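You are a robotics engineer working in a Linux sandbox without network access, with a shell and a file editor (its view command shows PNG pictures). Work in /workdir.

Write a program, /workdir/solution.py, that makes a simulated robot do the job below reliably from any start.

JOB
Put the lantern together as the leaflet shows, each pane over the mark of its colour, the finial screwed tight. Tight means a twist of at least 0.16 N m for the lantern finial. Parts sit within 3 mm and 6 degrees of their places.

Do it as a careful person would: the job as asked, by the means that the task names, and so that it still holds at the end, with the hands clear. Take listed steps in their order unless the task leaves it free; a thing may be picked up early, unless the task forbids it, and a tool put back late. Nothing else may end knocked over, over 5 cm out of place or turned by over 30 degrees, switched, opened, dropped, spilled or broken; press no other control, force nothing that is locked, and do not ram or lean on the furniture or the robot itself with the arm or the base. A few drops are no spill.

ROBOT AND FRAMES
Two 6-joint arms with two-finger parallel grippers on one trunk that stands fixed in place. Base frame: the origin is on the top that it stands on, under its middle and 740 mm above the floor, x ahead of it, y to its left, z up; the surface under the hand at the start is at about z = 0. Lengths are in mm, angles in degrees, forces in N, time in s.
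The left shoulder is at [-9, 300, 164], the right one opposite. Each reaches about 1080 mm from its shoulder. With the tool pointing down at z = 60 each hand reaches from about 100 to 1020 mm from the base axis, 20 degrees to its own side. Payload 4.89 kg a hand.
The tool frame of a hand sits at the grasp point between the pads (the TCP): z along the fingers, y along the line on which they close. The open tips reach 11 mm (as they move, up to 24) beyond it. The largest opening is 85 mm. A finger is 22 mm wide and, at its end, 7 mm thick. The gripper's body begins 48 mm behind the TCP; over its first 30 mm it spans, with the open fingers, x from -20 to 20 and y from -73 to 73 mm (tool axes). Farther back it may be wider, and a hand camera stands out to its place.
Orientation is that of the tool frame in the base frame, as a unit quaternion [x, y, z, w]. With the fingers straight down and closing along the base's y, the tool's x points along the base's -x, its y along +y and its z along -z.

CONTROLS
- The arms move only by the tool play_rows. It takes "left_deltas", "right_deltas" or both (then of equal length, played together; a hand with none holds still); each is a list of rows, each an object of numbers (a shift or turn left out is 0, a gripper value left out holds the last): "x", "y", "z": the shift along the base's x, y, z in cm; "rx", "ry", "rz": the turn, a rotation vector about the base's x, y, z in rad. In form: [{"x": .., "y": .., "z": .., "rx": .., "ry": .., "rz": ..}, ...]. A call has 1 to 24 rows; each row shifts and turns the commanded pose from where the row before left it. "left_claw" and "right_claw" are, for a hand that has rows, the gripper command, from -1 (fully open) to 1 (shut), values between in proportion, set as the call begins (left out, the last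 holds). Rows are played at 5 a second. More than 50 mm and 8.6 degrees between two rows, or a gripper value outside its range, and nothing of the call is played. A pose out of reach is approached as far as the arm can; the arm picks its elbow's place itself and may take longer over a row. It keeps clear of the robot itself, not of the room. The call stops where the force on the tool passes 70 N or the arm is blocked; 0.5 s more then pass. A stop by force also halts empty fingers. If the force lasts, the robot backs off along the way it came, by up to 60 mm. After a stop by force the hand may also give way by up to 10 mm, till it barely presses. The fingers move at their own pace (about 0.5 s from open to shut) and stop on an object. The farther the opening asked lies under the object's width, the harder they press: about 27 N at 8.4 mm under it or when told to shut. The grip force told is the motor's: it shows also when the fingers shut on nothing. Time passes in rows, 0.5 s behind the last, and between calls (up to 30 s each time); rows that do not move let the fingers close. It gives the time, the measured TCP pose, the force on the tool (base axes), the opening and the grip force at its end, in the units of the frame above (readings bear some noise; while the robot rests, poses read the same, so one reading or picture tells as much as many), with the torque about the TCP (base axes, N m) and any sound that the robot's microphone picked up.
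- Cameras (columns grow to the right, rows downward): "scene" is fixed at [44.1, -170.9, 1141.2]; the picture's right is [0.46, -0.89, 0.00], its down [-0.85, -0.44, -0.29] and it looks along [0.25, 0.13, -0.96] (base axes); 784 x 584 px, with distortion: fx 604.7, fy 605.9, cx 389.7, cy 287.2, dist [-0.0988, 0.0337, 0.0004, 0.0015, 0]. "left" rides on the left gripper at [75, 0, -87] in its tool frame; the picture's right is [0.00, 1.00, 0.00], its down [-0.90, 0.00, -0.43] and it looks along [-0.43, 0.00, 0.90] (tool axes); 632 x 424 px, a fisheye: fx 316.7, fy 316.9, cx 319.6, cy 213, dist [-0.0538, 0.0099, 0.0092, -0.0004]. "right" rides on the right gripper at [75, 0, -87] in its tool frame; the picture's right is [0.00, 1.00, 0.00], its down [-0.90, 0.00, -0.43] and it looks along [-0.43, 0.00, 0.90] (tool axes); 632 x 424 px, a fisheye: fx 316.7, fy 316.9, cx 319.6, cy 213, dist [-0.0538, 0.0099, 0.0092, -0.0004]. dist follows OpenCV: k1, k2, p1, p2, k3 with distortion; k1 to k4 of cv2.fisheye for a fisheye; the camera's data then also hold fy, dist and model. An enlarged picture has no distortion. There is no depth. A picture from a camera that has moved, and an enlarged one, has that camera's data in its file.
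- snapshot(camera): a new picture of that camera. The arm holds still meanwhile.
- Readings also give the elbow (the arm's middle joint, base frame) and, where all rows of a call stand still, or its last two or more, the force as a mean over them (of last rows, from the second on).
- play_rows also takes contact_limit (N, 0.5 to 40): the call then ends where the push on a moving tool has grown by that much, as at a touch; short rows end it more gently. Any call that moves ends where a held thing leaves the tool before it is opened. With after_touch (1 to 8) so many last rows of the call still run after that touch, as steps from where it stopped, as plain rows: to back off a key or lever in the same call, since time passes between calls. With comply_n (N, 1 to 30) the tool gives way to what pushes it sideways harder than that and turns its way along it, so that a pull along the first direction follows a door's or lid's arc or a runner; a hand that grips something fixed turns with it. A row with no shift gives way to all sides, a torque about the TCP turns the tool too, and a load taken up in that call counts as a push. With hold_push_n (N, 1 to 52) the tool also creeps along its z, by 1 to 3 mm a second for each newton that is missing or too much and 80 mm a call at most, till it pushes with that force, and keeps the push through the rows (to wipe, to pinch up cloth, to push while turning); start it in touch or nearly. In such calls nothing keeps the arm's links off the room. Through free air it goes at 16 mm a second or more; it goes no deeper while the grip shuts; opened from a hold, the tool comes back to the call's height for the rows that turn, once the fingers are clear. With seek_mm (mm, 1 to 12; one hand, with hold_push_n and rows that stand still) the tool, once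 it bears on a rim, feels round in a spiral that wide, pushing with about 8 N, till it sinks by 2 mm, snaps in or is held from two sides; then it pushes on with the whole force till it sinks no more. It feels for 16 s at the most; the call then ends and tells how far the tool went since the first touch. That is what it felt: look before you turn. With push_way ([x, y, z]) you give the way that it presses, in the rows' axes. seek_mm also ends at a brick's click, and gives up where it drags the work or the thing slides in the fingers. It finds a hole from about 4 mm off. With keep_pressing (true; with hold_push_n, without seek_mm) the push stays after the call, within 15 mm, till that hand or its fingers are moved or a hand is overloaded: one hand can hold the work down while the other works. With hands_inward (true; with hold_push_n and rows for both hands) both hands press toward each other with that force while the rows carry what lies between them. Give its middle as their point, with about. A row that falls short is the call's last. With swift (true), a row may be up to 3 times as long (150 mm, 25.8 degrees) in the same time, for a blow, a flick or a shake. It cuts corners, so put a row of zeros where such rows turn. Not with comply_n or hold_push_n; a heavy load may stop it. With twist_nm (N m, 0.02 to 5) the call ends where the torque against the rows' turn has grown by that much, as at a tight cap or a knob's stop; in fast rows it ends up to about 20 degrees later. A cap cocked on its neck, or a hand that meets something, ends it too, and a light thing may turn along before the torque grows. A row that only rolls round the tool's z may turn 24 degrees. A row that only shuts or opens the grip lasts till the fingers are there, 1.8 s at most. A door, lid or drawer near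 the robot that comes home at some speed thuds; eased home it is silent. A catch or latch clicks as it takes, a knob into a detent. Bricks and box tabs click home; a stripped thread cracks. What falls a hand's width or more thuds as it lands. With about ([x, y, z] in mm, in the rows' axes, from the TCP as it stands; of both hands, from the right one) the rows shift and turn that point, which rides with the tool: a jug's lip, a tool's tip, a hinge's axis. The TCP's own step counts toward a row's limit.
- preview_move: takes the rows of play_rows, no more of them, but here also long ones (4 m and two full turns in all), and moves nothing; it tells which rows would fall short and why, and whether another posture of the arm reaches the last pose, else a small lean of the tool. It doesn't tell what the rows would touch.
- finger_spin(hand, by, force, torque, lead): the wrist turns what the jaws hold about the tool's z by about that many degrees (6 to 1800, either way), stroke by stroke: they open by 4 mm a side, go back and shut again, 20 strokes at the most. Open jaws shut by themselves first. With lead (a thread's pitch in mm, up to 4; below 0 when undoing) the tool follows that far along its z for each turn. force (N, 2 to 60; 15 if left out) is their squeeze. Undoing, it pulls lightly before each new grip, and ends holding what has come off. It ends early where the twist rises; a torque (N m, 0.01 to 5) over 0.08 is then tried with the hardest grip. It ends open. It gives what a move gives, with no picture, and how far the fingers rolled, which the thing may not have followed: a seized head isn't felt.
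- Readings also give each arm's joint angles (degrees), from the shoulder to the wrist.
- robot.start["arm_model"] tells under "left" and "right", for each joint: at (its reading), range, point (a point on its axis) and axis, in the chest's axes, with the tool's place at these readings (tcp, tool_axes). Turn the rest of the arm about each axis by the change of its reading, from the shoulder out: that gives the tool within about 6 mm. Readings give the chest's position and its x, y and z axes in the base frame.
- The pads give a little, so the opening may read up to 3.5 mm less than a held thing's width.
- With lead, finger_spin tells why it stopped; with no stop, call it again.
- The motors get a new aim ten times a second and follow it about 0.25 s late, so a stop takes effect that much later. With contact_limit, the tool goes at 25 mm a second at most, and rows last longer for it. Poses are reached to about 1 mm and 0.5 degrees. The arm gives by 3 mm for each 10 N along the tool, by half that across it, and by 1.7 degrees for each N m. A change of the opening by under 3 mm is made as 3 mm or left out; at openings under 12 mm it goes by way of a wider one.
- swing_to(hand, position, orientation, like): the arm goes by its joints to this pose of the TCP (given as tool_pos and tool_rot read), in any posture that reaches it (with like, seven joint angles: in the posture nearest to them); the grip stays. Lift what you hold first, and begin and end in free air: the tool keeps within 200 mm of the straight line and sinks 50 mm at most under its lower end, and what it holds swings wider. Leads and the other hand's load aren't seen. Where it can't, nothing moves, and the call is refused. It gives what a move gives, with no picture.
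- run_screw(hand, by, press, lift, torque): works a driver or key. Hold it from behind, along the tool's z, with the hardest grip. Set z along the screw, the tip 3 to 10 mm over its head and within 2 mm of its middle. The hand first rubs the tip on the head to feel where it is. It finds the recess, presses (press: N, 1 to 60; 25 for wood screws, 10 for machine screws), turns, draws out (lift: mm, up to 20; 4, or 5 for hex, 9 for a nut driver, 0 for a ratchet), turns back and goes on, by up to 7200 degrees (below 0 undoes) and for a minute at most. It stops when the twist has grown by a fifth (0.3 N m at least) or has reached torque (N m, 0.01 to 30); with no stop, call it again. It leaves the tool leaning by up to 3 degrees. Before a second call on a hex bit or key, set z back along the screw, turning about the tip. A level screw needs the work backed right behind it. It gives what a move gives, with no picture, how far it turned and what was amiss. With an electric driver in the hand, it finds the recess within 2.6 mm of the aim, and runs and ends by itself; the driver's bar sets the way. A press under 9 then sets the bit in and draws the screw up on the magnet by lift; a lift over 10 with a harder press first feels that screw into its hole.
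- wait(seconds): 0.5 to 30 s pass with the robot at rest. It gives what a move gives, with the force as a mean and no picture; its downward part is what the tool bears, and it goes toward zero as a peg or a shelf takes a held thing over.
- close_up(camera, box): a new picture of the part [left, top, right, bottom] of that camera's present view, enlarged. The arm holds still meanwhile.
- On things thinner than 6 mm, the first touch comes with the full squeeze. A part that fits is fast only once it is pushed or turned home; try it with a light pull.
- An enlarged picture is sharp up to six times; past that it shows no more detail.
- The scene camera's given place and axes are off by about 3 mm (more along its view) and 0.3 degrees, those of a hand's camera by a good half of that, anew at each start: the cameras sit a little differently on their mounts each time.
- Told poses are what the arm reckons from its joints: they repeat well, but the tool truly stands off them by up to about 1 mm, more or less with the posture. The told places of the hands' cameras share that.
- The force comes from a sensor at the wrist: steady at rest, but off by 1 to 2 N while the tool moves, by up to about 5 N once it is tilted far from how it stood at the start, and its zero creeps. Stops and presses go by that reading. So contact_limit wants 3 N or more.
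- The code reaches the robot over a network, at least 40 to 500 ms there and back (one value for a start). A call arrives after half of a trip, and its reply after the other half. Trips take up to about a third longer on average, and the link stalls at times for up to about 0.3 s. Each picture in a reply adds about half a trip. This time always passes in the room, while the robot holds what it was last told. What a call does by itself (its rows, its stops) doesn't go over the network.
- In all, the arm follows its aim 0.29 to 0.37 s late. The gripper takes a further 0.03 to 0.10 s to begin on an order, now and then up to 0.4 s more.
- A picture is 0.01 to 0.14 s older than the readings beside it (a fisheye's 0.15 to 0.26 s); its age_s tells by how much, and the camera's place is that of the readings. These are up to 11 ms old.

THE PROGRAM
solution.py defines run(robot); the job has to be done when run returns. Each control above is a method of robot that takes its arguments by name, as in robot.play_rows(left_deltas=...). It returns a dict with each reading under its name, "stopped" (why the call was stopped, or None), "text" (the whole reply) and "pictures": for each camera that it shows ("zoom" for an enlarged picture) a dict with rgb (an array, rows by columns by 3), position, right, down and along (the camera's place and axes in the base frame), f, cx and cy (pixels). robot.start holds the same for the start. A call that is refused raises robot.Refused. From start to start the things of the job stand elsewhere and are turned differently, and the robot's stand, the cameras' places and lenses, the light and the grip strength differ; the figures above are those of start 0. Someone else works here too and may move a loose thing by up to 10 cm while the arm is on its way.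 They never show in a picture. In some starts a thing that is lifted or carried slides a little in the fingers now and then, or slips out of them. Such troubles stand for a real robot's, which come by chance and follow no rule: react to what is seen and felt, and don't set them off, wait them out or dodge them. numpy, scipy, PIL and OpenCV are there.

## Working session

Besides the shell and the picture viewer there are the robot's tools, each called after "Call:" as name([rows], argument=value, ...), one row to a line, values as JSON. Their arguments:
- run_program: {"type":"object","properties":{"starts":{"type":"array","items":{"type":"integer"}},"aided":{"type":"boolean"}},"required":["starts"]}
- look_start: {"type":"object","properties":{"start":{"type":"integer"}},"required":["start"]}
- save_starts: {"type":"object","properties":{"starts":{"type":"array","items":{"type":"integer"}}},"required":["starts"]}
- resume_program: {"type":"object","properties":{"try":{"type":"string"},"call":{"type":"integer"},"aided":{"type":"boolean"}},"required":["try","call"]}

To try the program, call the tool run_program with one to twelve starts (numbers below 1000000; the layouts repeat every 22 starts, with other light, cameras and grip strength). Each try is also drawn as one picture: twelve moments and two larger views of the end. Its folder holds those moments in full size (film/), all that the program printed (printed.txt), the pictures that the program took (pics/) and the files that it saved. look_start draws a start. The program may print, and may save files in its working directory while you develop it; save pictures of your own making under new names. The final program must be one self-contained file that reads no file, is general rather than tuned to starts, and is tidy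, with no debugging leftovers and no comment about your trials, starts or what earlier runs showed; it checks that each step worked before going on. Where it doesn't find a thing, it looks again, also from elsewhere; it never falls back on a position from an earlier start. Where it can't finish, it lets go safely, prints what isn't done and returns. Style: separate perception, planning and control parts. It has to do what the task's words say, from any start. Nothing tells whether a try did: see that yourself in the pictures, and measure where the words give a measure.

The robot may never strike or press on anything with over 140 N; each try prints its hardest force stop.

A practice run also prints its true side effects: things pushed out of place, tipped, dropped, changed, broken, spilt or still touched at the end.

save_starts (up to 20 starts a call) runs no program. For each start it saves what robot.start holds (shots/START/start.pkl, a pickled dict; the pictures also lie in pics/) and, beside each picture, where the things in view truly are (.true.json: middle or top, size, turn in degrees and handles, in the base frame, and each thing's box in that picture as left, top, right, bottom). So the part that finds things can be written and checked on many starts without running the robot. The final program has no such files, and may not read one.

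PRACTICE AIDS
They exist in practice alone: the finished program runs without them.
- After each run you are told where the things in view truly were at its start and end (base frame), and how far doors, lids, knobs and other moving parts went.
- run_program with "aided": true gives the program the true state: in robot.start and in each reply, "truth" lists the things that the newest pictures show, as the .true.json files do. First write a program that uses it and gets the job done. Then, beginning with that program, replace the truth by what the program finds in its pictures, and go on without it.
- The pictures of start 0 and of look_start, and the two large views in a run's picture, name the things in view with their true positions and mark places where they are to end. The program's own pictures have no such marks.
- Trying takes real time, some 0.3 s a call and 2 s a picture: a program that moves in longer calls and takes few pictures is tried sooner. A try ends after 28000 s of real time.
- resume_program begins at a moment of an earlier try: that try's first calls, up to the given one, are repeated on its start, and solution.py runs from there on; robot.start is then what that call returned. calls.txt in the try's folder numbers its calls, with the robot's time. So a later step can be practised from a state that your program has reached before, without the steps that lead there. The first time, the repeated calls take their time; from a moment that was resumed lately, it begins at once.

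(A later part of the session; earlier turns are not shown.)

Call:
run_program(starts=[1014,1015,1017,1018,1023,1024,1026,1028,1031,1033,1019,1022], aided=false)

```text
start 1014: the program ran to its end; ended at 1316 s after 376 calls; force stops 0; side effects: none; picture: runs/043_start1014/film.png
truly, at the start (base frame, mm): lantern frame middle [286.0, -203.0, 58.0], turned -144.0 degrees; lantern pane middle [270.0, -415.0, 58.0], turned -2.0 degrees; lantern pane middle [351.0, -3.0, 58.0], turned 14.0 degrees; lantern roof middle [186.0, 151.0, 61.0], turned 0.0 degrees; lantern pane middle [363.0, -50.0, 58.0], turned 14.0 degrees; lantern pane middle [272.0, -367.0, 58.0], turned -2.0 degrees; lantern candle middle [196.0, -604.0, 36.0], turned 70.0 degrees; lantern pane middle [339.0, 43.0, 58.0], turned 14.0 degrees; lantern pane middle [268.0, -463.0, 58.0], turned -2.0 degrees; lantern pane middle [327.0, 90.0, 58.0], turned 14.0 degrees; candle cup middle [364.0, -516.0, 15.0], turned 56.0 degrees; lantern dome middle [387.0, -745.0, 17.0], turned -25.0 degrees; lantern pane middle [266.0, -511.0, 58.0], turned -2.0 degrees; lantern finial middle [371.0, -599.0, 13.0], turned -151.0 degrees; leaflet middle [531.0, -102.0, 133.0], turned -86.0 degrees; pane holder middle [345.0, 20.0, 14.0], turned -76.0 degrees
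truly, at the end (base frame, mm): lantern frame middle [287.0, -203.0, 58.0], turned -144.0 degrees; lantern pane middle [323.0, -254.0, 70.0], turned 36.0 degrees; lantern roof middle [287.0, -203.0, 168.0], turned -53.0 degrees; lantern pane middle [251.0, -153.0, 70.0], turned 35.0 degrees; lantern pane middle [225.0, -194.0, 70.0], turned -99.0 degrees; lantern pane middle [277.0, -265.0, 70.0], turned -10.0 degrees; lantern pane middle [348.0, -214.0, 70.0], turned 81.0 degrees; candle cup middle [287.0, -204.0, 39.0], turned 94.0 degrees; lantern dome middle [287.0, -203.0, 199.0], turned 24.0 degrees; lantern pane middle [237.0, -240.0, 70.0], turned -54.0 degrees; lantern finial middle [287.0, -203.0, 235.0], turned -133.0 degrees; pane holder middle [269.0, -439.0, 14.0], turned -92.0 degrees; leaflet middle [531.0, -102.0, 133.0], turned -86.0 degrees
green pane: it slipped out of the fingers

start 1015: the program ran to its end; ended at 1252 s after 371 calls; force stops 0; side effects: none; picture: runs/043_start1015/film.png
truly, at the start (base frame, mm): lantern frame middle [404.0, 7.0, 58.0], turned 4.0 degrees; lantern pane middle [138.0, -178.0, 58.0], turned 23.0 degrees; lantern pane middle [247.0, 109.0, 58.0], turned 8.0 degrees; lantern roof middle [359.0, 456.0, 61.0], turned -108.0 degrees; lantern pane middle [253.0, 62.0, 58.0], turned 8.0 degrees; lantern pane middle [120.0, -133.0, 58.0], turned 23.0 degrees; lantern candle middle [369.0, -303.0, 36.0], turned 153.0 degrees; lantern pane middle [240.0, 157.0, 58.0], turned 8.0 degrees; lantern pane middle [157.0, -222.0, 58.0], turned 23.0 degrees; lantern pane middle [233.0, 204.0, 58.0], turned 8.0 degrees; candle cup middle [362.0, -426.0, 15.0], turned -70.0 degrees; lantern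 dome middle [323.0, -125.0, 17.0], turned -3.0 degrees; lantern pane middle [175.0, -266.0, 58.0], turned 23.0 degrees; lantern finial middle [496.0, -372.0, 13.0], turned -56.0 degrees; leaflet middle [648.0, -34.0, 133.0], turned -91.0 degrees; pane holder middle [243.0, 133.0, 14.0], turned -82.0 degrees
truly, at the end (base frame, mm): lantern frame middle [404.0, 7.0, 58.0], turned 4.0 degrees; lantern pane middle [409.0, -56.0, 70.0], turned 4.0 degrees; lantern pane middle [446.0, 54.0, 70.0], turned -41.0 degrees; lantern roof middle [405.0, 7.0, 168.0], turned -176.0 degrees; lantern pane middle [400.0, 68.0, 70.0], turned 4.0 degrees; lantern pane middle [452.0, -33.0, 70.0], turned 49.0 degrees; lantern candle middle [405.0, 6.0, 65.0], turned 171.0 degrees; lantern pane middle [343.0, 2.0, 70.0], turned -86.0 degrees; lantern pane middle [364.0, -40.0, 70.0], turned 139.0 degrees; lantern pane middle [358.0, 47.0, 70.0], turned 49.0 degrees; candle cup middle [405.0, 6.0, 39.0], turned -26.0 degrees; lantern dome middle [404.0, 7.0, 199.0], turned -18.0 degrees; lantern pane middle [466.0, 11.0, 70.0], turned 94.0 degrees; lantern finial middle [405.0, 7.0, 235.0], turned 151.0 degrees

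start 1017: the program ran to its end; ended at 1748 s after 467 calls; force stops 0; side effects: none; picture: runs/043_start1017/film.png
truly, at the start (base frame, mm): lantern frame middle [287.0, 85.0, 58.0], turned -95.0 degrees; lantern pane middle [340.0, -95.0, 58.0], turned -11.0 degrees; lantern pane middle [205.0, 276.0, 58.0], turned -10.0 degrees; lantern roof middle [363.0, 527.0, 61.0], turned -8.0 degrees; lantern pane middle [196.0, 229.0, 58.0], turned -10.0 degrees; lantern pane middle [349.0, -47.0, 58.0], turned -11.0 degrees; lantern candle middle [198.0, -367.0, 36.0], turned 54.0 degrees; lantern pane middle [213.0, 323.0, 58.0], turned -10.0 degrees; lantern pane middle [331.0, -142.0, 58.0], turned -11.0 degrees; lantern pane middle [222.0, 370.0, 58.0], turned -10.0 degrees; candle cup middle [519.0, -87.0, 15.0], turned -39.0 degrees; lantern dome middle [300.0, -390.0, 17.0], turned -73.0 degrees; lantern pane middle [323.0, -189.0, 58.0], turned -11.0 degrees; leaflet middle [607.0, 186.0, 133.0], turned -82.0 degrees; pane holder middle [336.0, -118.0, 14.0], turned -101.0 degrees; pane holder middle [209.0, 300.0, 14.0], turned -100.0 degrees
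truly, at the end (base frame, mm): lantern frame middle [287.0, 85.0, 58.0], turned -94.0 degrees; lantern pane middle [349.0, 81.0, 70.0], turned -94.0 degrees; lantern pane middle [247.0, 131.0, 70.0], turned -139.0 degrees; lantern roof middle [287.0, 85.0, 168.0], turned -51.0 degrees; lantern pane middle [224.0, 90.0, 70.0], turned -94.0 degrees; lantern pane middle [240.0, 44.0, 70.0], turned -50.0 degrees; lantern candle middle [287.0, 85.0, 65.0], turned 49.0 degrees; lantern pane middle [292.0, 146.0, 70.0], turned -4.0 degrees; lantern pane middle [327.0, 39.0, 70.0], turned 41.0 degrees; lantern pane middle [334.0, 125.0, 70.0], turned -49.0 degrees; candle cup middle [287.0, 85.0, 39.0], turned -14.0 degrees; lantern dome middle [287.0, 85.0, 199.0], turned 115.0 degrees; lantern pane middle [282.0, 23.0, 70.0], turned -4.0 degrees; lantern finial middle [287.0, 85.0, 235.0], turned 128.0 degrees; leaflet middle [607.0, 186.0, 133.0], turned -82.0 degrees
yellow pane: it slipped out of the fingers
dome: it slipped out of the fingers

start 1018: the program ran to its end; ended at 1341 s after 412 calls; force stops 0; side effects: none; picture: runs/043_start1018/film.png
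truly, at the start (base frame, mm): lantern frame middle [313.0, 198.0, 58.0], turned 6.0 degrees; lantern pane middle [249.0, 21.0, 58.0], turned 36.0 degrees; lantern pane middle [388.0, 386.0, 58.0], turned 9.0 degrees; lantern roof middle [305.0, 673.0, 61.0], turned 93.0 degrees; lantern pane middle [396.0, 339.0, 58.0], turned 9.0 degrees; lantern pane middle [221.0, 60.0, 58.0], turned 36.0 degrees; lantern candle middle [166.0, -269.0, 36.0], turned 171.0 degrees; lantern pane middle [381.0, 434.0, 58.0], turned 9.0 degrees; lantern pane middle [277.0, -18.0, 58.0], turned 36.0 degrees; lantern pane middle [374.0, 481.0, 58.0], turned 9.0 degrees; candle cup middle [414.0, -194.0, 15.0], turned 87.0 degrees; lantern dome middle [334.0, -322.0, 17.0], turned 4.0 degrees; lantern pane middle [305.0, -57.0, 58.0], turned 36.0 degrees; lantern finial middle [493.0, -6.0, 13.0], turned -3.0 degrees; pane holder middle [385.0, 410.0, 14.0], turned -81.0 degrees; pane holder middle [263.0, 1.0, 14.0], turned -54.0 degrees
truly, at the end (base frame, mm): lantern frame middle [313.0, 198.0, 58.0], turned 6.0 degrees; lantern pane middle [274.0, 148.0, 70.0], turned -39.0 degrees; lantern roof middle [313.0, 198.0, 168.0], turned 53.0 degrees; lantern pane middle [362.0, 158.0, 70.0], turned 51.0 degrees; lantern pane middle [252.0, 190.0, 70.0], turned -84.0 degrees; lantern pane middle [265.0, 236.0, 70.0], turned 51.0 degrees; lantern dome middle [313.0, 198.0, 199.0], turned 91.0 degrees; lantern finial middle [313.0, 198.0, 235.0], turned -34.0 degrees; leaflet middle [607.0, 317.0, 133.0], turned -108.0 degrees; pane holder middle [385.0, 410.0, 14.0], turned -81.0 degrees
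finial: the finial is not where it was
finial: it slipped out of the fingers

start 1023: the program ran to its end; ended at 1292 s after 433 calls; force stops 0; side effects: none; picture: runs/043_start1023/film.png
truly, at the start (base frame, mm): lantern frame middle [344.0, 3.0, 58.0], turned 99.0 degrees; lantern pane middle [249.0, -203.0, 58.0], turned -2.0 degrees; lantern pane middle [166.0, 169.0, 58.0], turned 12.0 degrees; lantern roof middle [301.0, 410.0, 61.0], turned -62.0 degrees; lantern pane middle [175.0, 122.0, 58.0], turned 12.0 degrees; lantern pane middle [251.0, -155.0, 58.0], turned -2.0 degrees; lantern candle middle [415.0, -198.0, 36.0], turned -141.0 degrees; lantern pane middle [156.0, 216.0, 58.0], turned 12.0 degrees; lantern pane middle [247.0, -251.0, 58.0], turned -2.0 degrees; lantern pane middle [146.0, 263.0, 58.0], turned 12.0 degrees; candle cup middle [66.0, -254.0, 15.0], turned -52.0 degrees; lantern dome middle [450.0, -387.0, 17.0], turned 103.0 degrees; lantern pane middle [245.0, -299.0, 58.0], turned -2.0 degrees; lantern finial middle [343.0, -281.0, 13.0], turned 17.0 degrees; leaflet middle [579.0, 17.0, 133.0], turned -89.0 degrees; pane holder middle [161.0, 192.0, 14.0], turned -78.0 degrees
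truly, at the end (base frame, mm): lantern frame middle [344.0, 3.0, 58.0], turned 99.0 degrees; lantern pane middle [282.0, -7.0, 70.0], turned 99.0 degrees; lantern pane middle [294.0, 40.0, 70.0], turned 54.0 degrees; lantern roof middle [343.0, 3.0, 168.0], turned -81.0 degrees; lantern pane middle [405.0, 13.0, 70.0], turned -81.0 degrees; lantern pane middle [306.0, -47.0, 70.0], turned -36.0 degrees; lantern candle middle [344.0, 4.0, 65.0], turned -116.0 degrees; lantern pane middle [354.0, -59.0, 70.0], turned 9.0 degrees; lantern pane middle [395.0, -33.0, 70.0], turned 54.0 degrees; lantern pane middle [380.0, 53.0, 70.0], turned -36.0 degrees; candle cup middle [344.0, 3.0, 39.0], turned 3.0 degrees; lantern dome middle [344.0, 3.0, 199.0], turned 130.0 degrees; lantern pane middle [333.0, 64.0, 70.0], turned 9.0 degrees; lantern finial middle [343.0, 3.0, 235.0], turned 81.0 degrees
roof: it slipped out of the fingers

start 1024: the program ran to its end; ended at 1369 s after 374 calls; force stops 0; side effects: none; picture: runs/043_start1024/film.png
truly, at the start (base frame, mm): lantern frame middle [235.0, -156.0, 58.0], turned 13.0 degrees; lantern pane middle [279.0, -352.0, 58.0], turned 37.0 degrees; lantern pane middle [136.0, 53.0, 58.0], turned 20.0 degrees; lantern roof middle [270.0, 374.0, 61.0], turned -117.0 degrees; lantern pane middle [152.0, 8.0, 58.0], turned 20.0 degrees; lantern pane middle [250.0, -314.0, 58.0], turned 37.0 degrees; lantern candle middle [75.0, -671.0, 36.0], turned 6.0 degrees; lantern pane middle [119.0, 98.0, 58.0], turned 20.0 degrees; lantern pane middle [308.0, -391.0, 58.0], turned 37.0 degrees; lantern pane middle [103.0, 143.0, 58.0], turned 20.0 degrees; candle cup middle [496.0, -605.0, 15.0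], turned -154.0 degrees; lantern dome middle [412.0, -527.0, 17.0], turned -66.0 degrees; lantern pane middle [337.0, -429.0, 58.0], turned 37.0 degrees; lantern finial middle [144.0, -582.0, 13.0], turned -28.0 degrees; leaflet middle [509.0, -173.0, 133.0], turned -84.0 degrees; pane holder middle [293.0, -371.0, 14.0], turned -53.0 degrees
truly, at the end (base frame, mm): lantern frame middle [235.0, -156.0, 58.0], turned 13.0 degrees; lantern pane middle [249.0, -217.0, 70.0], turned 13.0 degrees; lantern pane middle [268.0, -104.0, 70.0], turned -32.0 degrees; lantern roof middle [235.0, -156.0, 168.0], turned -122.0 degrees; lantern pane middle [221.0, -95.0, 70.0], turned 13.0 degrees; lantern pane middle [288.0, -189.0, 70.0], turned 58.0 degrees; lantern pane middle [295.0, -142.0, 70.0], turned -77.0 degrees; lantern pane middle [202.0, -208.0, 70.0], turned -32.0 degrees; lantern pane middle [183.0, -122.0, 70.0], turned 58.0 degrees; candle cup middle [235.0, -156.0, 39.0], turned -147.0 degrees; lantern dome middle [235.0, -156.0, 199.0], turned 20.0 degrees; lantern pane middle [175.0, -169.0, 70.0], turned 103.0 degrees; lantern finial middle [235.0, -156.0, 235.0], turned 116.0 degrees; leaflet middle [509.0, -173.0, 133.0], turned -84.0 degrees; pane holder middle [294.0, -371.0, 14.0], turned -53.0 degrees
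green pane: it slipped out of the fingers

start 1026: the program ran to its end; ended at 1203 s after 368 calls; force stops 0; side effects: none; picture: runs/043_start1026/film.png
truly, at the start (base frame, mm): lantern frame middle [203.0, -9.0, 58.0], turned 1.0 degrees; lantern pane middle [222.0, -212.0, 58.0], turned -19.0 degrees; lantern pane middle [188.0, 168.0, 58.0], turned -22.0 degrees; lantern roof middle [328.0, 397.0, 61.0], turned -94.0 degrees; lantern pane middle [170.0, 124.0, 58.0], turned -22.0 degrees; lantern pane middle [238.0, -167.0, 58.0], turned -19.0 degrees; lantern candle middle [204.0, -411.0, 36.0], turned -81.0 degrees; lantern pane middle [206.0, 213.0, 58.0], turned -22.0 degrees; lantern pane middle [206.0, -257.0, 58.0], turned -19.0 degrees; lantern pane middle [224.0, 257.0, 58.0], turned -22.0 degrees; candle cup middle [337.0, -337.0, 15.0], turned 133.0 degrees; lantern dome middle [527.0, -378.0, 17.0], turned 96.0 degrees; lantern pane middle [190.0, -303.0, 58.0], turned -19.0 degrees; lantern finial middle [422.0, -150.0, 13.0], turned 55.0 degrees; leaflet middle [578.0, -85.0, 133.0], turned -86.0 degrees; pane holder middle [214.0, -235.0, 14.0], turned -109.0 degrees
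truly, at the end (base frame, mm): lantern frame middle [203.0, -9.0, 58.0], turned 1.0 degrees; lantern pane middle [204.0, -71.0, 70.0], turned 2.0 degrees; lantern pane middle [246.0, 36.0, 70.0], turned -44.0 degrees; lantern roof middle [203.0, -9.0, 168.0], turned -177.0 degrees; lantern pane middle [201.0, 52.0, 70.0], turned 2.0 degrees; lantern pane middle [248.0, -52.0, 70.0], turned 46.0 degrees; lantern candle middle [203.0, -9.0, 65.0], turned -79.0 degrees; lantern pane middle [265.0, -8.0, 70.0], turned 92.0 degrees; lantern pane middle [161.0, -53.0, 70.0], turned -43.0 degrees; lantern pane middle [158.0, 33.0, 70.0], turned 47.0 degrees; candle cup middle [203.0, -9.0, 39.0], turned 103.0 degrees; lantern dome middle [203.0, -9.0, 199.0], turned -170.0 degrees; lantern pane middle [141.0, -10.0, 70.0], turned -88.0 degrees; lantern finial middle [203.0, -9.0, 235.0], turned 49.0 degrees

start 1028: the program ran to its end; ended at 1193 s after 362 calls; force stops 0; side effects: none; picture: runs/043_start1028/film.png
truly, at the start (base frame, mm): lantern frame middle [223.0, 18.0, 58.0], turned -88.0 degrees; lantern pane middle [334.0, -149.0, 58.0], turned -1.0 degrees; lantern pane middle [384.0, 178.0, 58.0], turned -7.0 degrees; lantern roof middle [213.0, 363.0, 61.0], turned 73.0 degrees; lantern pane middle [378.0, 131.0, 58.0], turned -7.0 degrees; lantern pane middle [335.0, -101.0, 58.0], turned -1.0 degrees; lantern candle middle [150.0, -108.0, 36.0], turned 52.0 degrees; lantern pane middle [390.0, 226.0, 58.0], turned -7.0 degrees; lantern pane middle [333.0, -197.0, 58.0], turned -1.0 degrees; lantern pane middle [396.0, 273.0, 58.0], turned -7.0 degrees; candle cup middle [117.0, -257.0, 15.0], turned 72.0 degrees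; lantern dome middle [323.0, -572.0, 17.0], turned -174.0 degrees; lantern pane middle [332.0, -245.0, 58.0], turned -1.0 degrees; lantern finial middle [306.0, -428.0, 13.0], turned -59.0 degrees; leaflet middle [641.0, 27.0, 133.0], turned -86.0 degrees; pane holder middle [387.0, 202.0, 14.0], turned -97.0 degrees
truly, at the end (base frame, mm): lantern frame middle [223.0, 18.0, 58.0], turned -88.0 degrees; lantern pane middle [160.0, 15.0, 70.0], turned 92.0 degrees; lantern pane middle [177.0, 60.0, 70.0], turned -133.0 degrees; lantern roof middle [223.0, 18.0, 168.0], turned 3.0 degrees; lantern pane middle [284.0, 21.0, 70.0], turned -87.0 degrees; lantern pane middle [181.0, -28.0, 70.0], turned -43.0 degrees; lantern candle middle [223.0, 17.0, 65.0], turned 84.0 degrees; lantern pane middle [220.0, 81.0, 70.0], turned 2.0 degrees; lantern pane middle [268.0, -25.0, 70.0], turned 48.0 degrees; lantern pane middle [265.0, 65.0, 70.0], turned -43.0 degrees; candle cup middle [222.0, 17.0, 39.0], turned 91.0 degrees; lantern dome middle [222.0, 18.0, 199.0], turned -90.0 degrees; lantern pane middle [225.0, -44.0, 70.0], turned 2.0 degrees; lantern finial middle [223.0, 18.0, 235.0], turned 55.0 degrees; pane holder middle [387.0, 202.0, 14.0], turned -97.0 degrees

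start 1031: the program ran to its end; ended at 1132 s after 340 calls; force stops 0; side effects: none; picture: runs/043_start1031/film.png
truly, at the start (base frame, mm): lantern frame middle [336.0, 207.0, 58.0], turned -109.0 degrees; lantern pane middle [173.0, -16.0, 58.0], turned -34.0 degrees; lantern pane middle [387.0, 399.0, 58.0], turned 37.0 degrees; lantern roof middle [220.0, 687.0, 61.0], turned -71.0 degrees; lantern pane middle [416.0, 360.0, 58.0], turned 37.0 degrees; lantern pane middle [200.0, 24.0, 58.0], turned -34.0 degrees; lantern candle middle [360.0, 22.0, 36.0], turned -94.0 degrees; lantern pane middle [359.0, 437.0, 58.0], turned 37.0 degrees; lantern pane middle [147.0, -56.0, 58.0], turned -34.0 degrees; lantern pane middle [330.0, 475.0, 58.0], turned 37.0 degrees; candle cup middle [375.0, -86.0, 15.0], turned 26.0 degrees; lantern dome middle [312.0, -192.0, 17.0], turned 53.0 degrees; lantern pane middle [120.0, -96.0, 58.0], turned -34.0 degrees; lantern finial middle [267.0, -297.0, 13.0], turned -33.0 degrees; pane holder middle [373.0, 418.0, 14.0], turned -53.0 degrees; leaflet middle [613.0, 167.0, 133.0], turned -84.0 degrees
truly, at the end (base frame, mm): lantern frame middle [336.0, 207.0, 58.0], turned -109.0 degrees; lantern pane middle [394.0, 188.0, 70.0], turned 71.0 degrees; lantern pane middle [309.0, 263.0, 70.0], turned 26.0 degrees; lantern roof middle [336.0, 207.0, 168.0], turned -109.0 degrees; lantern pane middle [277.0, 228.0, 70.0], turned 71.0 degrees; lantern pane middle [391.0, 233.0, 70.0], turned -64.0 degrees; lantern candle middle [336.0, 207.0, 65.0], turned -83.0 degrees; lantern pane middle [315.0, 148.0, 70.0], turned -19.0 degrees; lantern pane middle [363.0, 151.0, 70.0], turned 26.0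 degrees; lantern pane middle [280.0, 180.0, 70.0], turned -64.0 degrees; candle cup middle [336.0, 207.0, 39.0], turned 52.0 degrees; lantern dome middle [336.0, 207.0, 199.0], turned 125.0 degrees; lantern pane middle [356.0, 265.0, 70.0], turned -19.0 degrees; lantern finial middle [336.0, 207.0, 235.0], turned 126.0 degrees; pane holder middle [373.0, 418.0, 14.0], turned -53.0 degrees; leaflet middle [613.0, 167.0, 133.0], turned -84.0 degrees

start 1033: the program ran to its end; ended at 1355 s after 410 calls; force stops 0; side effects: none; picture: runs/043_start1033/film.png
truly, at the start (base frame, mm): lantern frame middle [270.0, -105.0, 58.0], turned -145.0 degrees; lantern pane middle [299.0, -299.0, 58.0], turned -3.0 degrees; lantern pane middle [319.0, 131.0, 58.0], turned -8.0 degrees; lantern roof middle [230.0, 420.0, 61.0], turned -166.0 degrees; lantern pane middle [313.0, 83.0, 58.0], turned -8.0 degrees; lantern pane middle [302.0, -251.0, 58.0], turned -3.0 degrees; lantern candle middle [385.0, -318.0, 36.0], turned 22.0 degrees; lantern pane middle [325.0, 178.0, 58.0], turned -8.0 degrees; lantern pane middle [296.0, -347.0, 58.0], turned -3.0 degrees; lantern pane middle [332.0, 226.0, 58.0], turned -8.0 degrees; candle cup middle [205.0, -316.0, 15.0], turned 27.0 degrees; lantern dome middle [323.0, -616.0, 17.0], turned -71.0 degrees; lantern pane middle [294.0, -395.0, 58.0], turned -3.0 degrees; lantern finial middle [280.0, -471.0, 13.0], turned -6.0 degrees; leaflet middle [559.0, -208.0, 133.0], turned -83.0 degrees; pane holder middle [322.0, 154.0, 14.0], turned -98.0 degrees
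truly, at the end (base frame, mm): lantern frame middle [270.0, -104.0, 58.0], turned -145.0 degrees; lantern pane middle [306.0, -154.0, 70.0], turned 35.0 degrees; lantern pane middle [280.0, -43.0, 70.0], turned -10.0 degrees; lantern roof middle [270.0, -104.0, 168.0], turned 124.0 degrees; lantern pane middle [234.0, -53.0, 70.0], turned 35.0 degrees; lantern pane middle [331.0, -114.0, 70.0], turned 80.0 degrees; lantern candle middle [270.0, -103.0, 65.0], turned 88.0 degrees; lantern pane middle [259.0, -166.0, 70.0], turned -10.0 degrees; candle cup middle [270.0, -104.0, 39.0], turned 33.0 degrees; lantern dome middle [270.0, -105.0, 199.0], turned 34.0 degrees; lantern pane middle [219.0, -140.0, 70.0], turned -55.0 degrees; lantern finial middle [270.0, -104.0, 235.0], turned 62.0 degrees; leaflet middle [559.0, -208.0, 133.0], turned -83.0 degrees; pane holder middle [298.0, -323.0, 14.0], turned -93.0 degrees
cup: the fingers did not close on it
cup: the cup is not where it was

start 1019: the program ran to its end; ended at 1401 s after 420 calls; force stops 0; side effects: none; picture: runs/043_start1019/film.png
truly, at the start (base frame, mm): lantern frame middle [243.0, 174.0, 58.0], turned -86.0 degrees; lantern pane middle [280.0, 3.0, 58.0], turned -3.0 degrees; lantern pane middle [187.0, 360.0, 58.0], turned -16.0 degrees; lantern roof middle [193.0, 654.0, 61.0], turned 84.0 degrees; lantern pane middle [174.0, 313.0, 58.0], turned -16.0 degrees; lantern pane middle [282.0, 51.0, 58.0], turned -3.0 degrees; lantern candle middle [324.0, -238.0, 36.0], turned 141.0 degrees; lantern pane middle [200.0, 406.0, 58.0], turned -16.0 degrees; lantern pane middle [278.0, -45.0, 58.0], turned -3.0 degrees; lantern pane middle [213.0, 452.0, 58.0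], turned -16.0 degrees; candle cup middle [489.0, -9.0, 15.0], turned -163.0 degrees; lantern dome middle [416.0, -206.0, 17.0], turned 170.0 degrees; lantern pane middle [275.0, -93.0, 58.0], turned -3.0 degrees; lantern finial middle [85.0, -2.0, 13.0], turned -136.0 degrees; leaflet middle [530.0, 323.0, 133.0], turned -93.0 degrees; pane holder middle [279.0, -21.0, 14.0], turned -93.0 degrees
truly, at the end (base frame, mm): lantern frame middle [243.0, 174.0, 58.0], turned -86.0 degrees; lantern pane middle [304.0, 179.0, 70.0], turned -86.0 degrees; lantern pane middle [197.0, 215.0, 70.0], turned -131.0 degrees; lantern roof middle [243.0, 175.0, 168.0], turned -40.0 degrees; lantern pane middle [181.0, 171.0, 70.0], turned -86.0 degrees; lantern pane middle [201.0, 128.0, 70.0], turned -41.0 degrees; lantern candle middle [243.0, 174.0, 65.0], turned 146.0 degrees; lantern pane middle [239.0, 237.0, 70.0], turned -176.0 degrees; lantern pane middle [290.0, 134.0, 70.0], turned 49.0 degrees; lantern pane middle [283.0, 220.0, 70.0], turned -41.0 degrees; lantern dome middle [243.0, 175.0, 199.0], turned -138.0 degrees; lantern pane middle [247.0, 113.0, 70.0], turned 4.0 degrees; lantern finial middle [243.0, 175.0, 235.0], turned -176.0 degrees; leaflet middle [530.0, 323.0, 133.0], turned -93.0 degrees

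start 1022: the program ran to its end; ended at 1383 s after 445 calls; force stops 0; side effects: ln roof is still touched; picture: runs/043_start1022/film.png
truly, at the start (base frame, mm): lantern frame middle [218.0, 208.0, 58.0], turned 55.0 degrees; lantern pane middle [224.0, -7.0, 58.0], turned -6.0 degrees; lantern pane middle [275.0, 401.0, 58.0], turned 0.0 degrees; lantern roof middle [200.0, 649.0, 61.0], turned 7.0 degrees; lantern pane middle [275.0, 353.0, 58.0], turned 0.0 degrees; lantern pane middle [229.0, 40.0, 58.0], turned -6.0 degrees; lantern candle middle [510.0, -313.0, 36.0], turned 9.0 degrees; lantern pane middle [275.0, 449.0, 58.0], turned 0.0 degrees; lantern pane middle [219.0, -55.0, 58.0], turned -6.0 degrees; lantern pane middle [275.0, 497.0, 58.0], turned 0.0 degrees; candle cup middle [499.0, -39.0, 15.0], turned 178.0 degrees; lantern dome middle [417.0, -226.0, 17.0], turned -39.0 degrees; lantern pane middle [215.0, -103.0, 58.0], turned -6.0 degrees; lantern finial middle [412.0, 8.0, 13.0], turned -43.0 degrees; pane holder middle [275.0, 425.0, 14.0], turned -90.0 degrees; leaflet middle [578.0, 296.0, 133.0], turned -104.0 degrees
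truly, at the end (base frame, mm): lantern frame middle [236.0, 179.0, 58.0], turned 61.0 degrees; lantern pane middle [291.0, 150.0, 70.0], turned 61.0 degrees; lantern pane middle [220.0, 239.0, 70.0], turned -163.0 degrees; lantern roof middle [463.0, 424.0, 322.0], turned 92.0 degrees; lantern pane middle [182.0, 208.0, 70.0], turned 61.0 degrees; lantern pane middle [295.0, 197.0, 70.0], turned -74.0 degrees; lantern candle middle [236.0, 180.0, 65.0], turned 73.0 degrees; lantern pane middle [267.0, 233.0, 70.0], turned -28.0 degrees; lantern pane middle [254.0, 119.0, 70.0], turned 16.0 degrees; lantern pane middle [177.0, 162.0, 70.0], turned -74.0 degrees; candle cup middle [236.0, 179.0, 39.0], turned -152.0 degrees; lantern dome middle [417.0, -226.0, 17.0], turned -39.0 degrees; lantern pane middle [207.0, 124.0, 70.0], turned -29.0 degrees; lantern finial middle [412.0, 8.0, 13.0], turned -43.0 degrees; leaflet middle [578.0, 296.0, 133.0], turned -104.0 degrees; pane holder middle [275.0, 425.0, 14.0], turned -90.0 degrees
yellow pane: it slipped out of the fingers
yellow pane: it slipped out of the fingers
roof: it slipped out of the fingers
Stopped: Stuck('a roof is not to be found'). Not fitted: roof, dome, finial.
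```

View /workdir/runs/043_start1022/film.png

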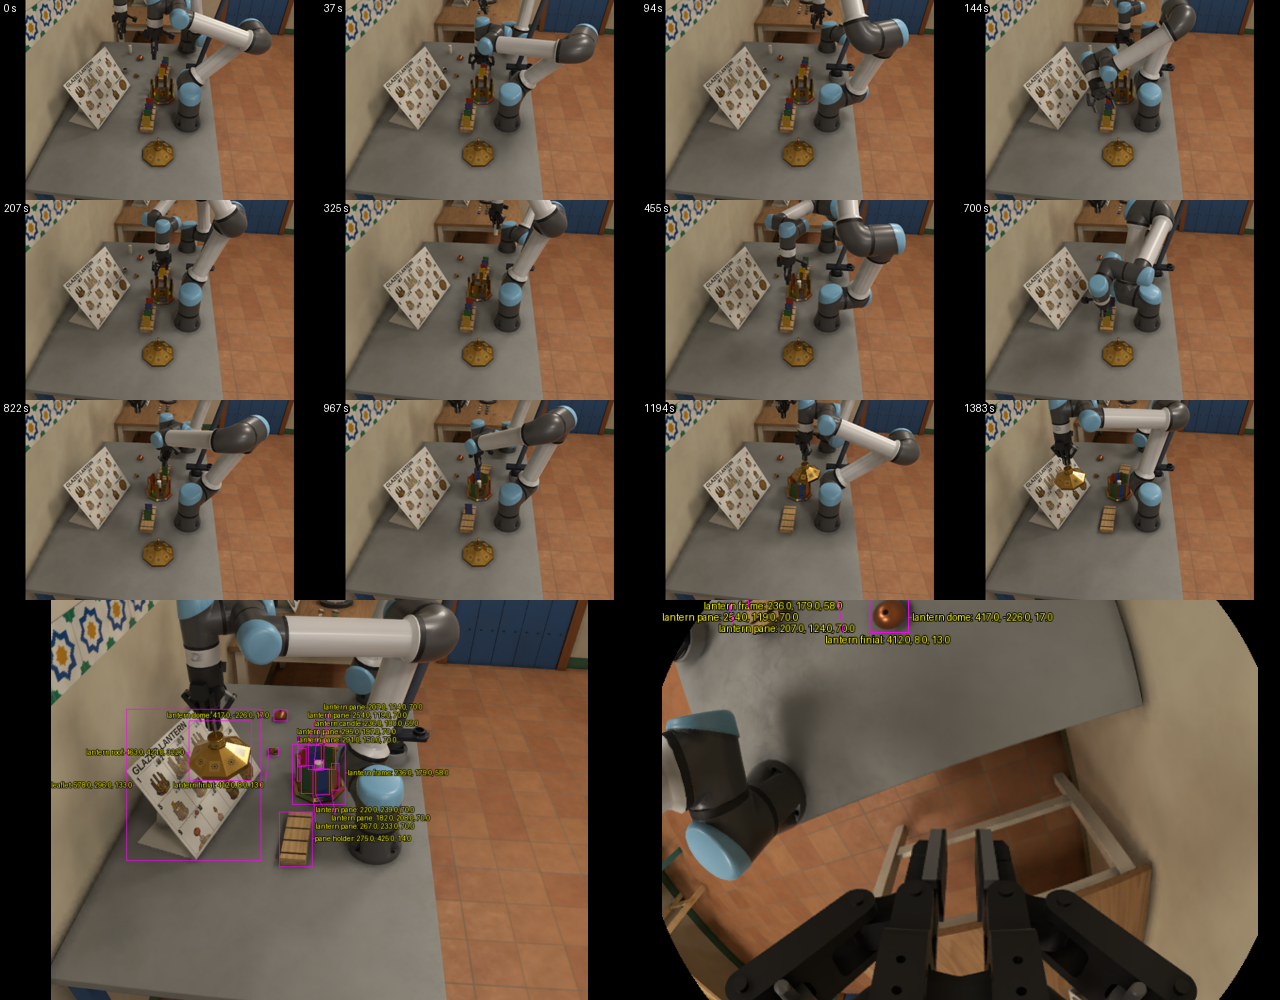

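```bash
cd /workdir
ls runs/043_start1022/film; ls runs/043_start1022/pics | grep png | sort -n | tail -62 | tr '\n' ' '; sed -n '318,362p' runs/043_start1022/calls.txt | tr '\n' ';'; cat runs/043_start1022/printed.txt
```

```text
00_0s.png
01_37s.png
02_94s.png
03_144s.png
04_207s.png
05_325s.png
06_455s.png
07_700s.png
08_822s.png
09_967s.png
10_1194s.png
11_1383s.png
260_zoom.png 264_zoom.png 272_zoom.png 285_zoom.png 287_zoom.png 294_zoom.png 298_zoom.png 300_zoom.png 302_zoom.png 310_zoom.png 321_zoom.png 325_zoom.png 332_zoom.png 346_zoom.png 348_zoom.png 356_zoom.png 367_zoom.png 371_zoom.png 378_zoom.png 390_zoom.png 393_zoom.png 402_zoom.png 413_zoom.png 417_zoom.png 426_left.png 427_zoom.png 430_left.png 431_zoom.png 433_left.png 434_zoom.png 438_left.png 439_zoom.png 440_zoom.png 442_left.png 443_zoom.png 446_left.png 447_zoom.png 449_left.png 450_zoom.png 454_left.png 455_zoom.png 457_left.png 458_zoom.png 461_left.png 462_zoom.png 464_left.png 465_zoom.png 469_left.png 470_zoom.png 472_left.png 473_zoom.png 477_left.png 478_zoom.png 480_right.png 483_right.png 485_right.png 486_zoom.png 490_right.png 493_right.png 496_right.png 498_right.png 501_right.png 318 920.3 s close_up;319 923.6 s play_rows;320 928.7 s play_rows;321 933.8 s play_rows;322 935.7 s play_rows;323 938.6 s play_rows;324 944.1 s play_rows;325 944.3 s close_up;326 946.0 s play_rows;327 947.5 s play_rows;328 952.4 s play_rows;329 957.4 s play_rows;330 962.3 s play_rows;331 967.1 s play_rows;332 972.0 s play_rows;333 976.6 s play_rows;334 978.5 s play_rows;335 981.4 s play_rows;336 981.7 s close_up;337 986.4 s play_rows;338 991.7 s play_rows;339 992.0 s close_up;340 995.3 s play_rows;341 1000.4 s play_rows;342 1005.5 s play_rows;343 1007.4 s play_rows;344 1010.3 s play_rows;345 1014.8 s play_rows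;346 1018.6 s play_rows;347 1018.9 s close_up;348 1020.6 s play_rows;349 1022.2 s play_rows;350 1027.1 s play_rows;351 1032.1 s play_rows;352 1037.0 s play_rows;353 1041.9 s play_rows;354 1046.8 s play_rows;355 1051.6 s play_rows;356 1053.5 s play_rows;357 1056.3 s play_rows;358 1056.6 s close_up;359 1061.5 s play_rows;360 1064.7 s play_rows;361 1070.0 s play_rows;362 1070.3 s close_up;yellow pane: it slipped out of the fingers
yellow pane: it slipped out of the fingers
roof: it slipped out of the fingers
Stopped: Stuck('a roof is not to be found'). Not fitted: roof, dome, finial.
```

```bash
cd /workdir && pgrep -af t38; grep -h FAIL /tmp/sa.txt /tmp/sb.txt; wc -l /tmp/sa.txt /tmp/sb.txt; cat src/h_control.py
```

```text
  63 /tmp/sa.txt
  60 /tmp/sb.txt
 123 total


# ============================================================================ control

REAR_PAN = 45.0    # from there on the shoulder is behind its own base, where nothing stands
FOLDED = (-45, 65, 20, 90, 0)    # the other joints, with the hand high over the base
LIGHT_PUSH, FIRM_PUSH = 5.0, 12.0    # N


class Setback(Exception):
    """A step that did not go as planned and is worth another attempt."""


class Stuck(Exception):
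    """A step that cannot be carried out as things stand."""


class Hands:
    """The robot's controls, in poses instead of rows."""

    def __init__(self, robot):
        self.robot = robot
        self.reading = robot.start

    def pose(self, side):
        pose = shift(*self.reading[f"{side}_tool_pos"])
        pose[:3, :3] = Rotation.from_quat(self.reading[f"{side}_tool_rot"]).as_matrix()
        return pose

    def joints(self, side):
        return np.delete(np.array(self.reading[f"{side}_joint angles"], float), 2)

    def opening(self, side):
        return float(self.reading[f"{side}_width"])

    def _play(self, side, rows, opening=None, **options):
        if opening is not None:
            options[f"{side}_claw"] = float(np.clip(1 - opening / 42.5, -1, 1))
        self.reading = self.robot.play_rows(**{f"{side}_deltas": rows}, **options)
        return self.reading["stopped"]

    def follow(self, side, poses, opening=None, **options):
        """Takes the tool through the poses and tells why it was stopped, if it was."""
        for batch in np.array_split(poses, (len(poses) + 19) // 20):
            now = self.pose(side)
            batch = np.concatenate([now[None], blend(now, batch[0], 48.0, 8.4), batch[1:]])
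            shifts = np.diff(batch[:, :3, 3], axis=0) / 10
            turns = Rotation.from_matrix(batch[1:, :3, :3] @ np.swapaxes(batch[:-1, :3, :3], 1, 2)).as_rotvec()
            rows = [dict(zip(("x", "y", "z", "rx", "ry", "rz"), map(float, row))) for row in np.hstack([shifts, turns])]
            if stopped := self._play(side, (rows + [{}, {}])[:24], opening, **options):
                return stopped
        return None

    def move(self, side, goal, step=20.0, **options):
        return self.follow(side, blend(self.pose(side), goal, step), **options)

    def swing(self, side, pose, joints):
        """Goes to a pose by the joints, into the posture nearest to the given one."""
        orientation = Rotation.from_matrix(pose[:3, :3]).as_quat()
        self.reading = self.robot.swing_to(hand=side, position=pose[:3, 3].tolist(), orientation=orientation.tolist(),
                                           like=np.insert(joints, 2, 0.0).tolist())
        return self.reading["stopped"]

    def grip(self, side, opening):
        self._play(side, [{}] * 4, opening)
        return self.opening(side)

    def spin(self, side, degrees, torque):
        """Screws in what is between the fingers, and lets go of it; tells whether the torque was reached."""
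        self.reading = self.robot.finger_spin(hand=side, by=degrees, force=15, torque=torque, lead=THREAD_PITCH)
        return "torque asked" in (self.reading["stopped"] or "")


class Mover:
    """Moves the arms along planned ways, and notices when a held part is lost."""

    def __init__(self, hands, room):
        self.hands, self.room = hands, room

    def planner(self):
        return Planner(self.room, {side: self.hands.joints(side) for side in SIDES})

    def check(self, stopped=None):
        load = self.room.load
        if load and self.hands.opening(load.side) < max(1.0, load.width - 8):
            self.room.let_go(self.hands.pose(load.side) @ inverse(load.grip))
            self.room.lose(load.thing)
            raise Setback("it slipped out of the fingers")
        if stopped:
            raise Setback(stopped)

    def try_to_go(self, side, goal, onward=(), opening=None):
        """Brings an arm into a posture, with the other arm clear of the onward ones too; tells whether it got there."""
        if opening is not None:
            self.room.hands[side] = hand_balls(opening)
        journey = self.planner().journey(side, goal, onward)
        if journey is None:
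            return False
        aside, way = journey
        stopped = len(aside) and self.hands.follow(other(side), self.room.arms[other(side)].poses(aside))
        stopped = stopped or self.hands.follow(side, self.room.arms[side].poses(way), opening)
        self.check()
        if stopped:
            self.room.failures[side].append(goal)
        return not stopped

    def rise(self, side):
        """Lifts a hand over everything; an arm that is bent over backwards comes up and to the front."""
        arm, now, pose = self.room.arms[side], self.hands.joints(side), self.hands.pose(side)
        if np.abs(arm.joints(pose) - now).max() < 10:
            self.try_to_go(side, arm.joints(shift(z=max(0, 370 - pose[2, 3])) @ pose))
            return
        pan = min(now[0], REAR_PAN)
        for joints in np.array([(now[0], *FOLDED), (pan, *FOLDED), arm.posture(pan, 250, 520)]):
            self.check(self.hands.swing(side, arm.poses(joints), joints))

    def go(self, hold, opening=None):
        """Brings a hand to the upper end of a hold's straight way."""
        for _ in range(2):
            if self.try_to_go(hold.side, hold.postures[-1], hold.postures, opening):
                return
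            self.withdraw()
        raise Setback("there is no free way")

    def withdraw(self):
        for side in sorted(SIDES, key=lambda side: -self.hands.joints(side)[0]):
            any(self.try_to_go(side, home) for home in self.planner().homes(side)[:4])

    def slide(self, side, goal, step=15.0):
        self.check(self.hands.move(side, goal, step))

    def wipe(self, side, goal):
        """Moves level to the goal, pressing lightly on what is under the fingers."""
        self.check(self.hands.move(side, goal, 4.0, hold_push_n=LIGHT_PUSH, push_way=[0, 0, -1]))

    def feel(self, side, goal, step=3.0, push=LIGHT_PUSH):
        """Moves gently towards the goal and tells whether something was touched on the way."""
        stopped = self.hands.move(side, goal, step, contact_limit=push)
        touched = "as much as was asked" in (stopped or "")
        self.check(None if touched else stopped)
        return touched

    def sink(self, side, goal, guide):
        """Lowers a held part until it rests, more firmly if it binds in its guide; tells its height over the goal."""
        aim, height, push = shift(z=-3) @ goal, np.inf, LIGHT_PUSH
        while True:
            touched, before = self.feel(side, aim, 1.1, push), height
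            now = self.hands.pose(side)
            height = now[2, 3] - goal[2, 3]
            stalled = height > before - 1.5
            if not touched or height < 1.5 or stalled and (push == FIRM_PUSH or not 4 < height < guide - 3):
                return height
            aim, push = shift(z=-3 - height) @ now, FIRM_PUSH if stalled else push

    def hop(self, side, goal):
        """Lifts a part off a rim and brings it over the goal, just as high."""
        raised = shift(z=3) @ self.hands.pose(side)
        self.slide(side, raised)
        self.feel(side, shift(z=raised[2, 3] - goal[2, 3]) @ goal, 1.0)

    @contextlib.contextmanager
    def reaching(self, side, above):
        """Begins at a pose and goes straight back to it, whatever happens below."""
        self.slide(side, above)
        try:
            yield
        except Setback:
            self.room.failures[side].append(self.room.arms[side].joints(above))
            raise
        finally:
            self.slide(side, above)
```

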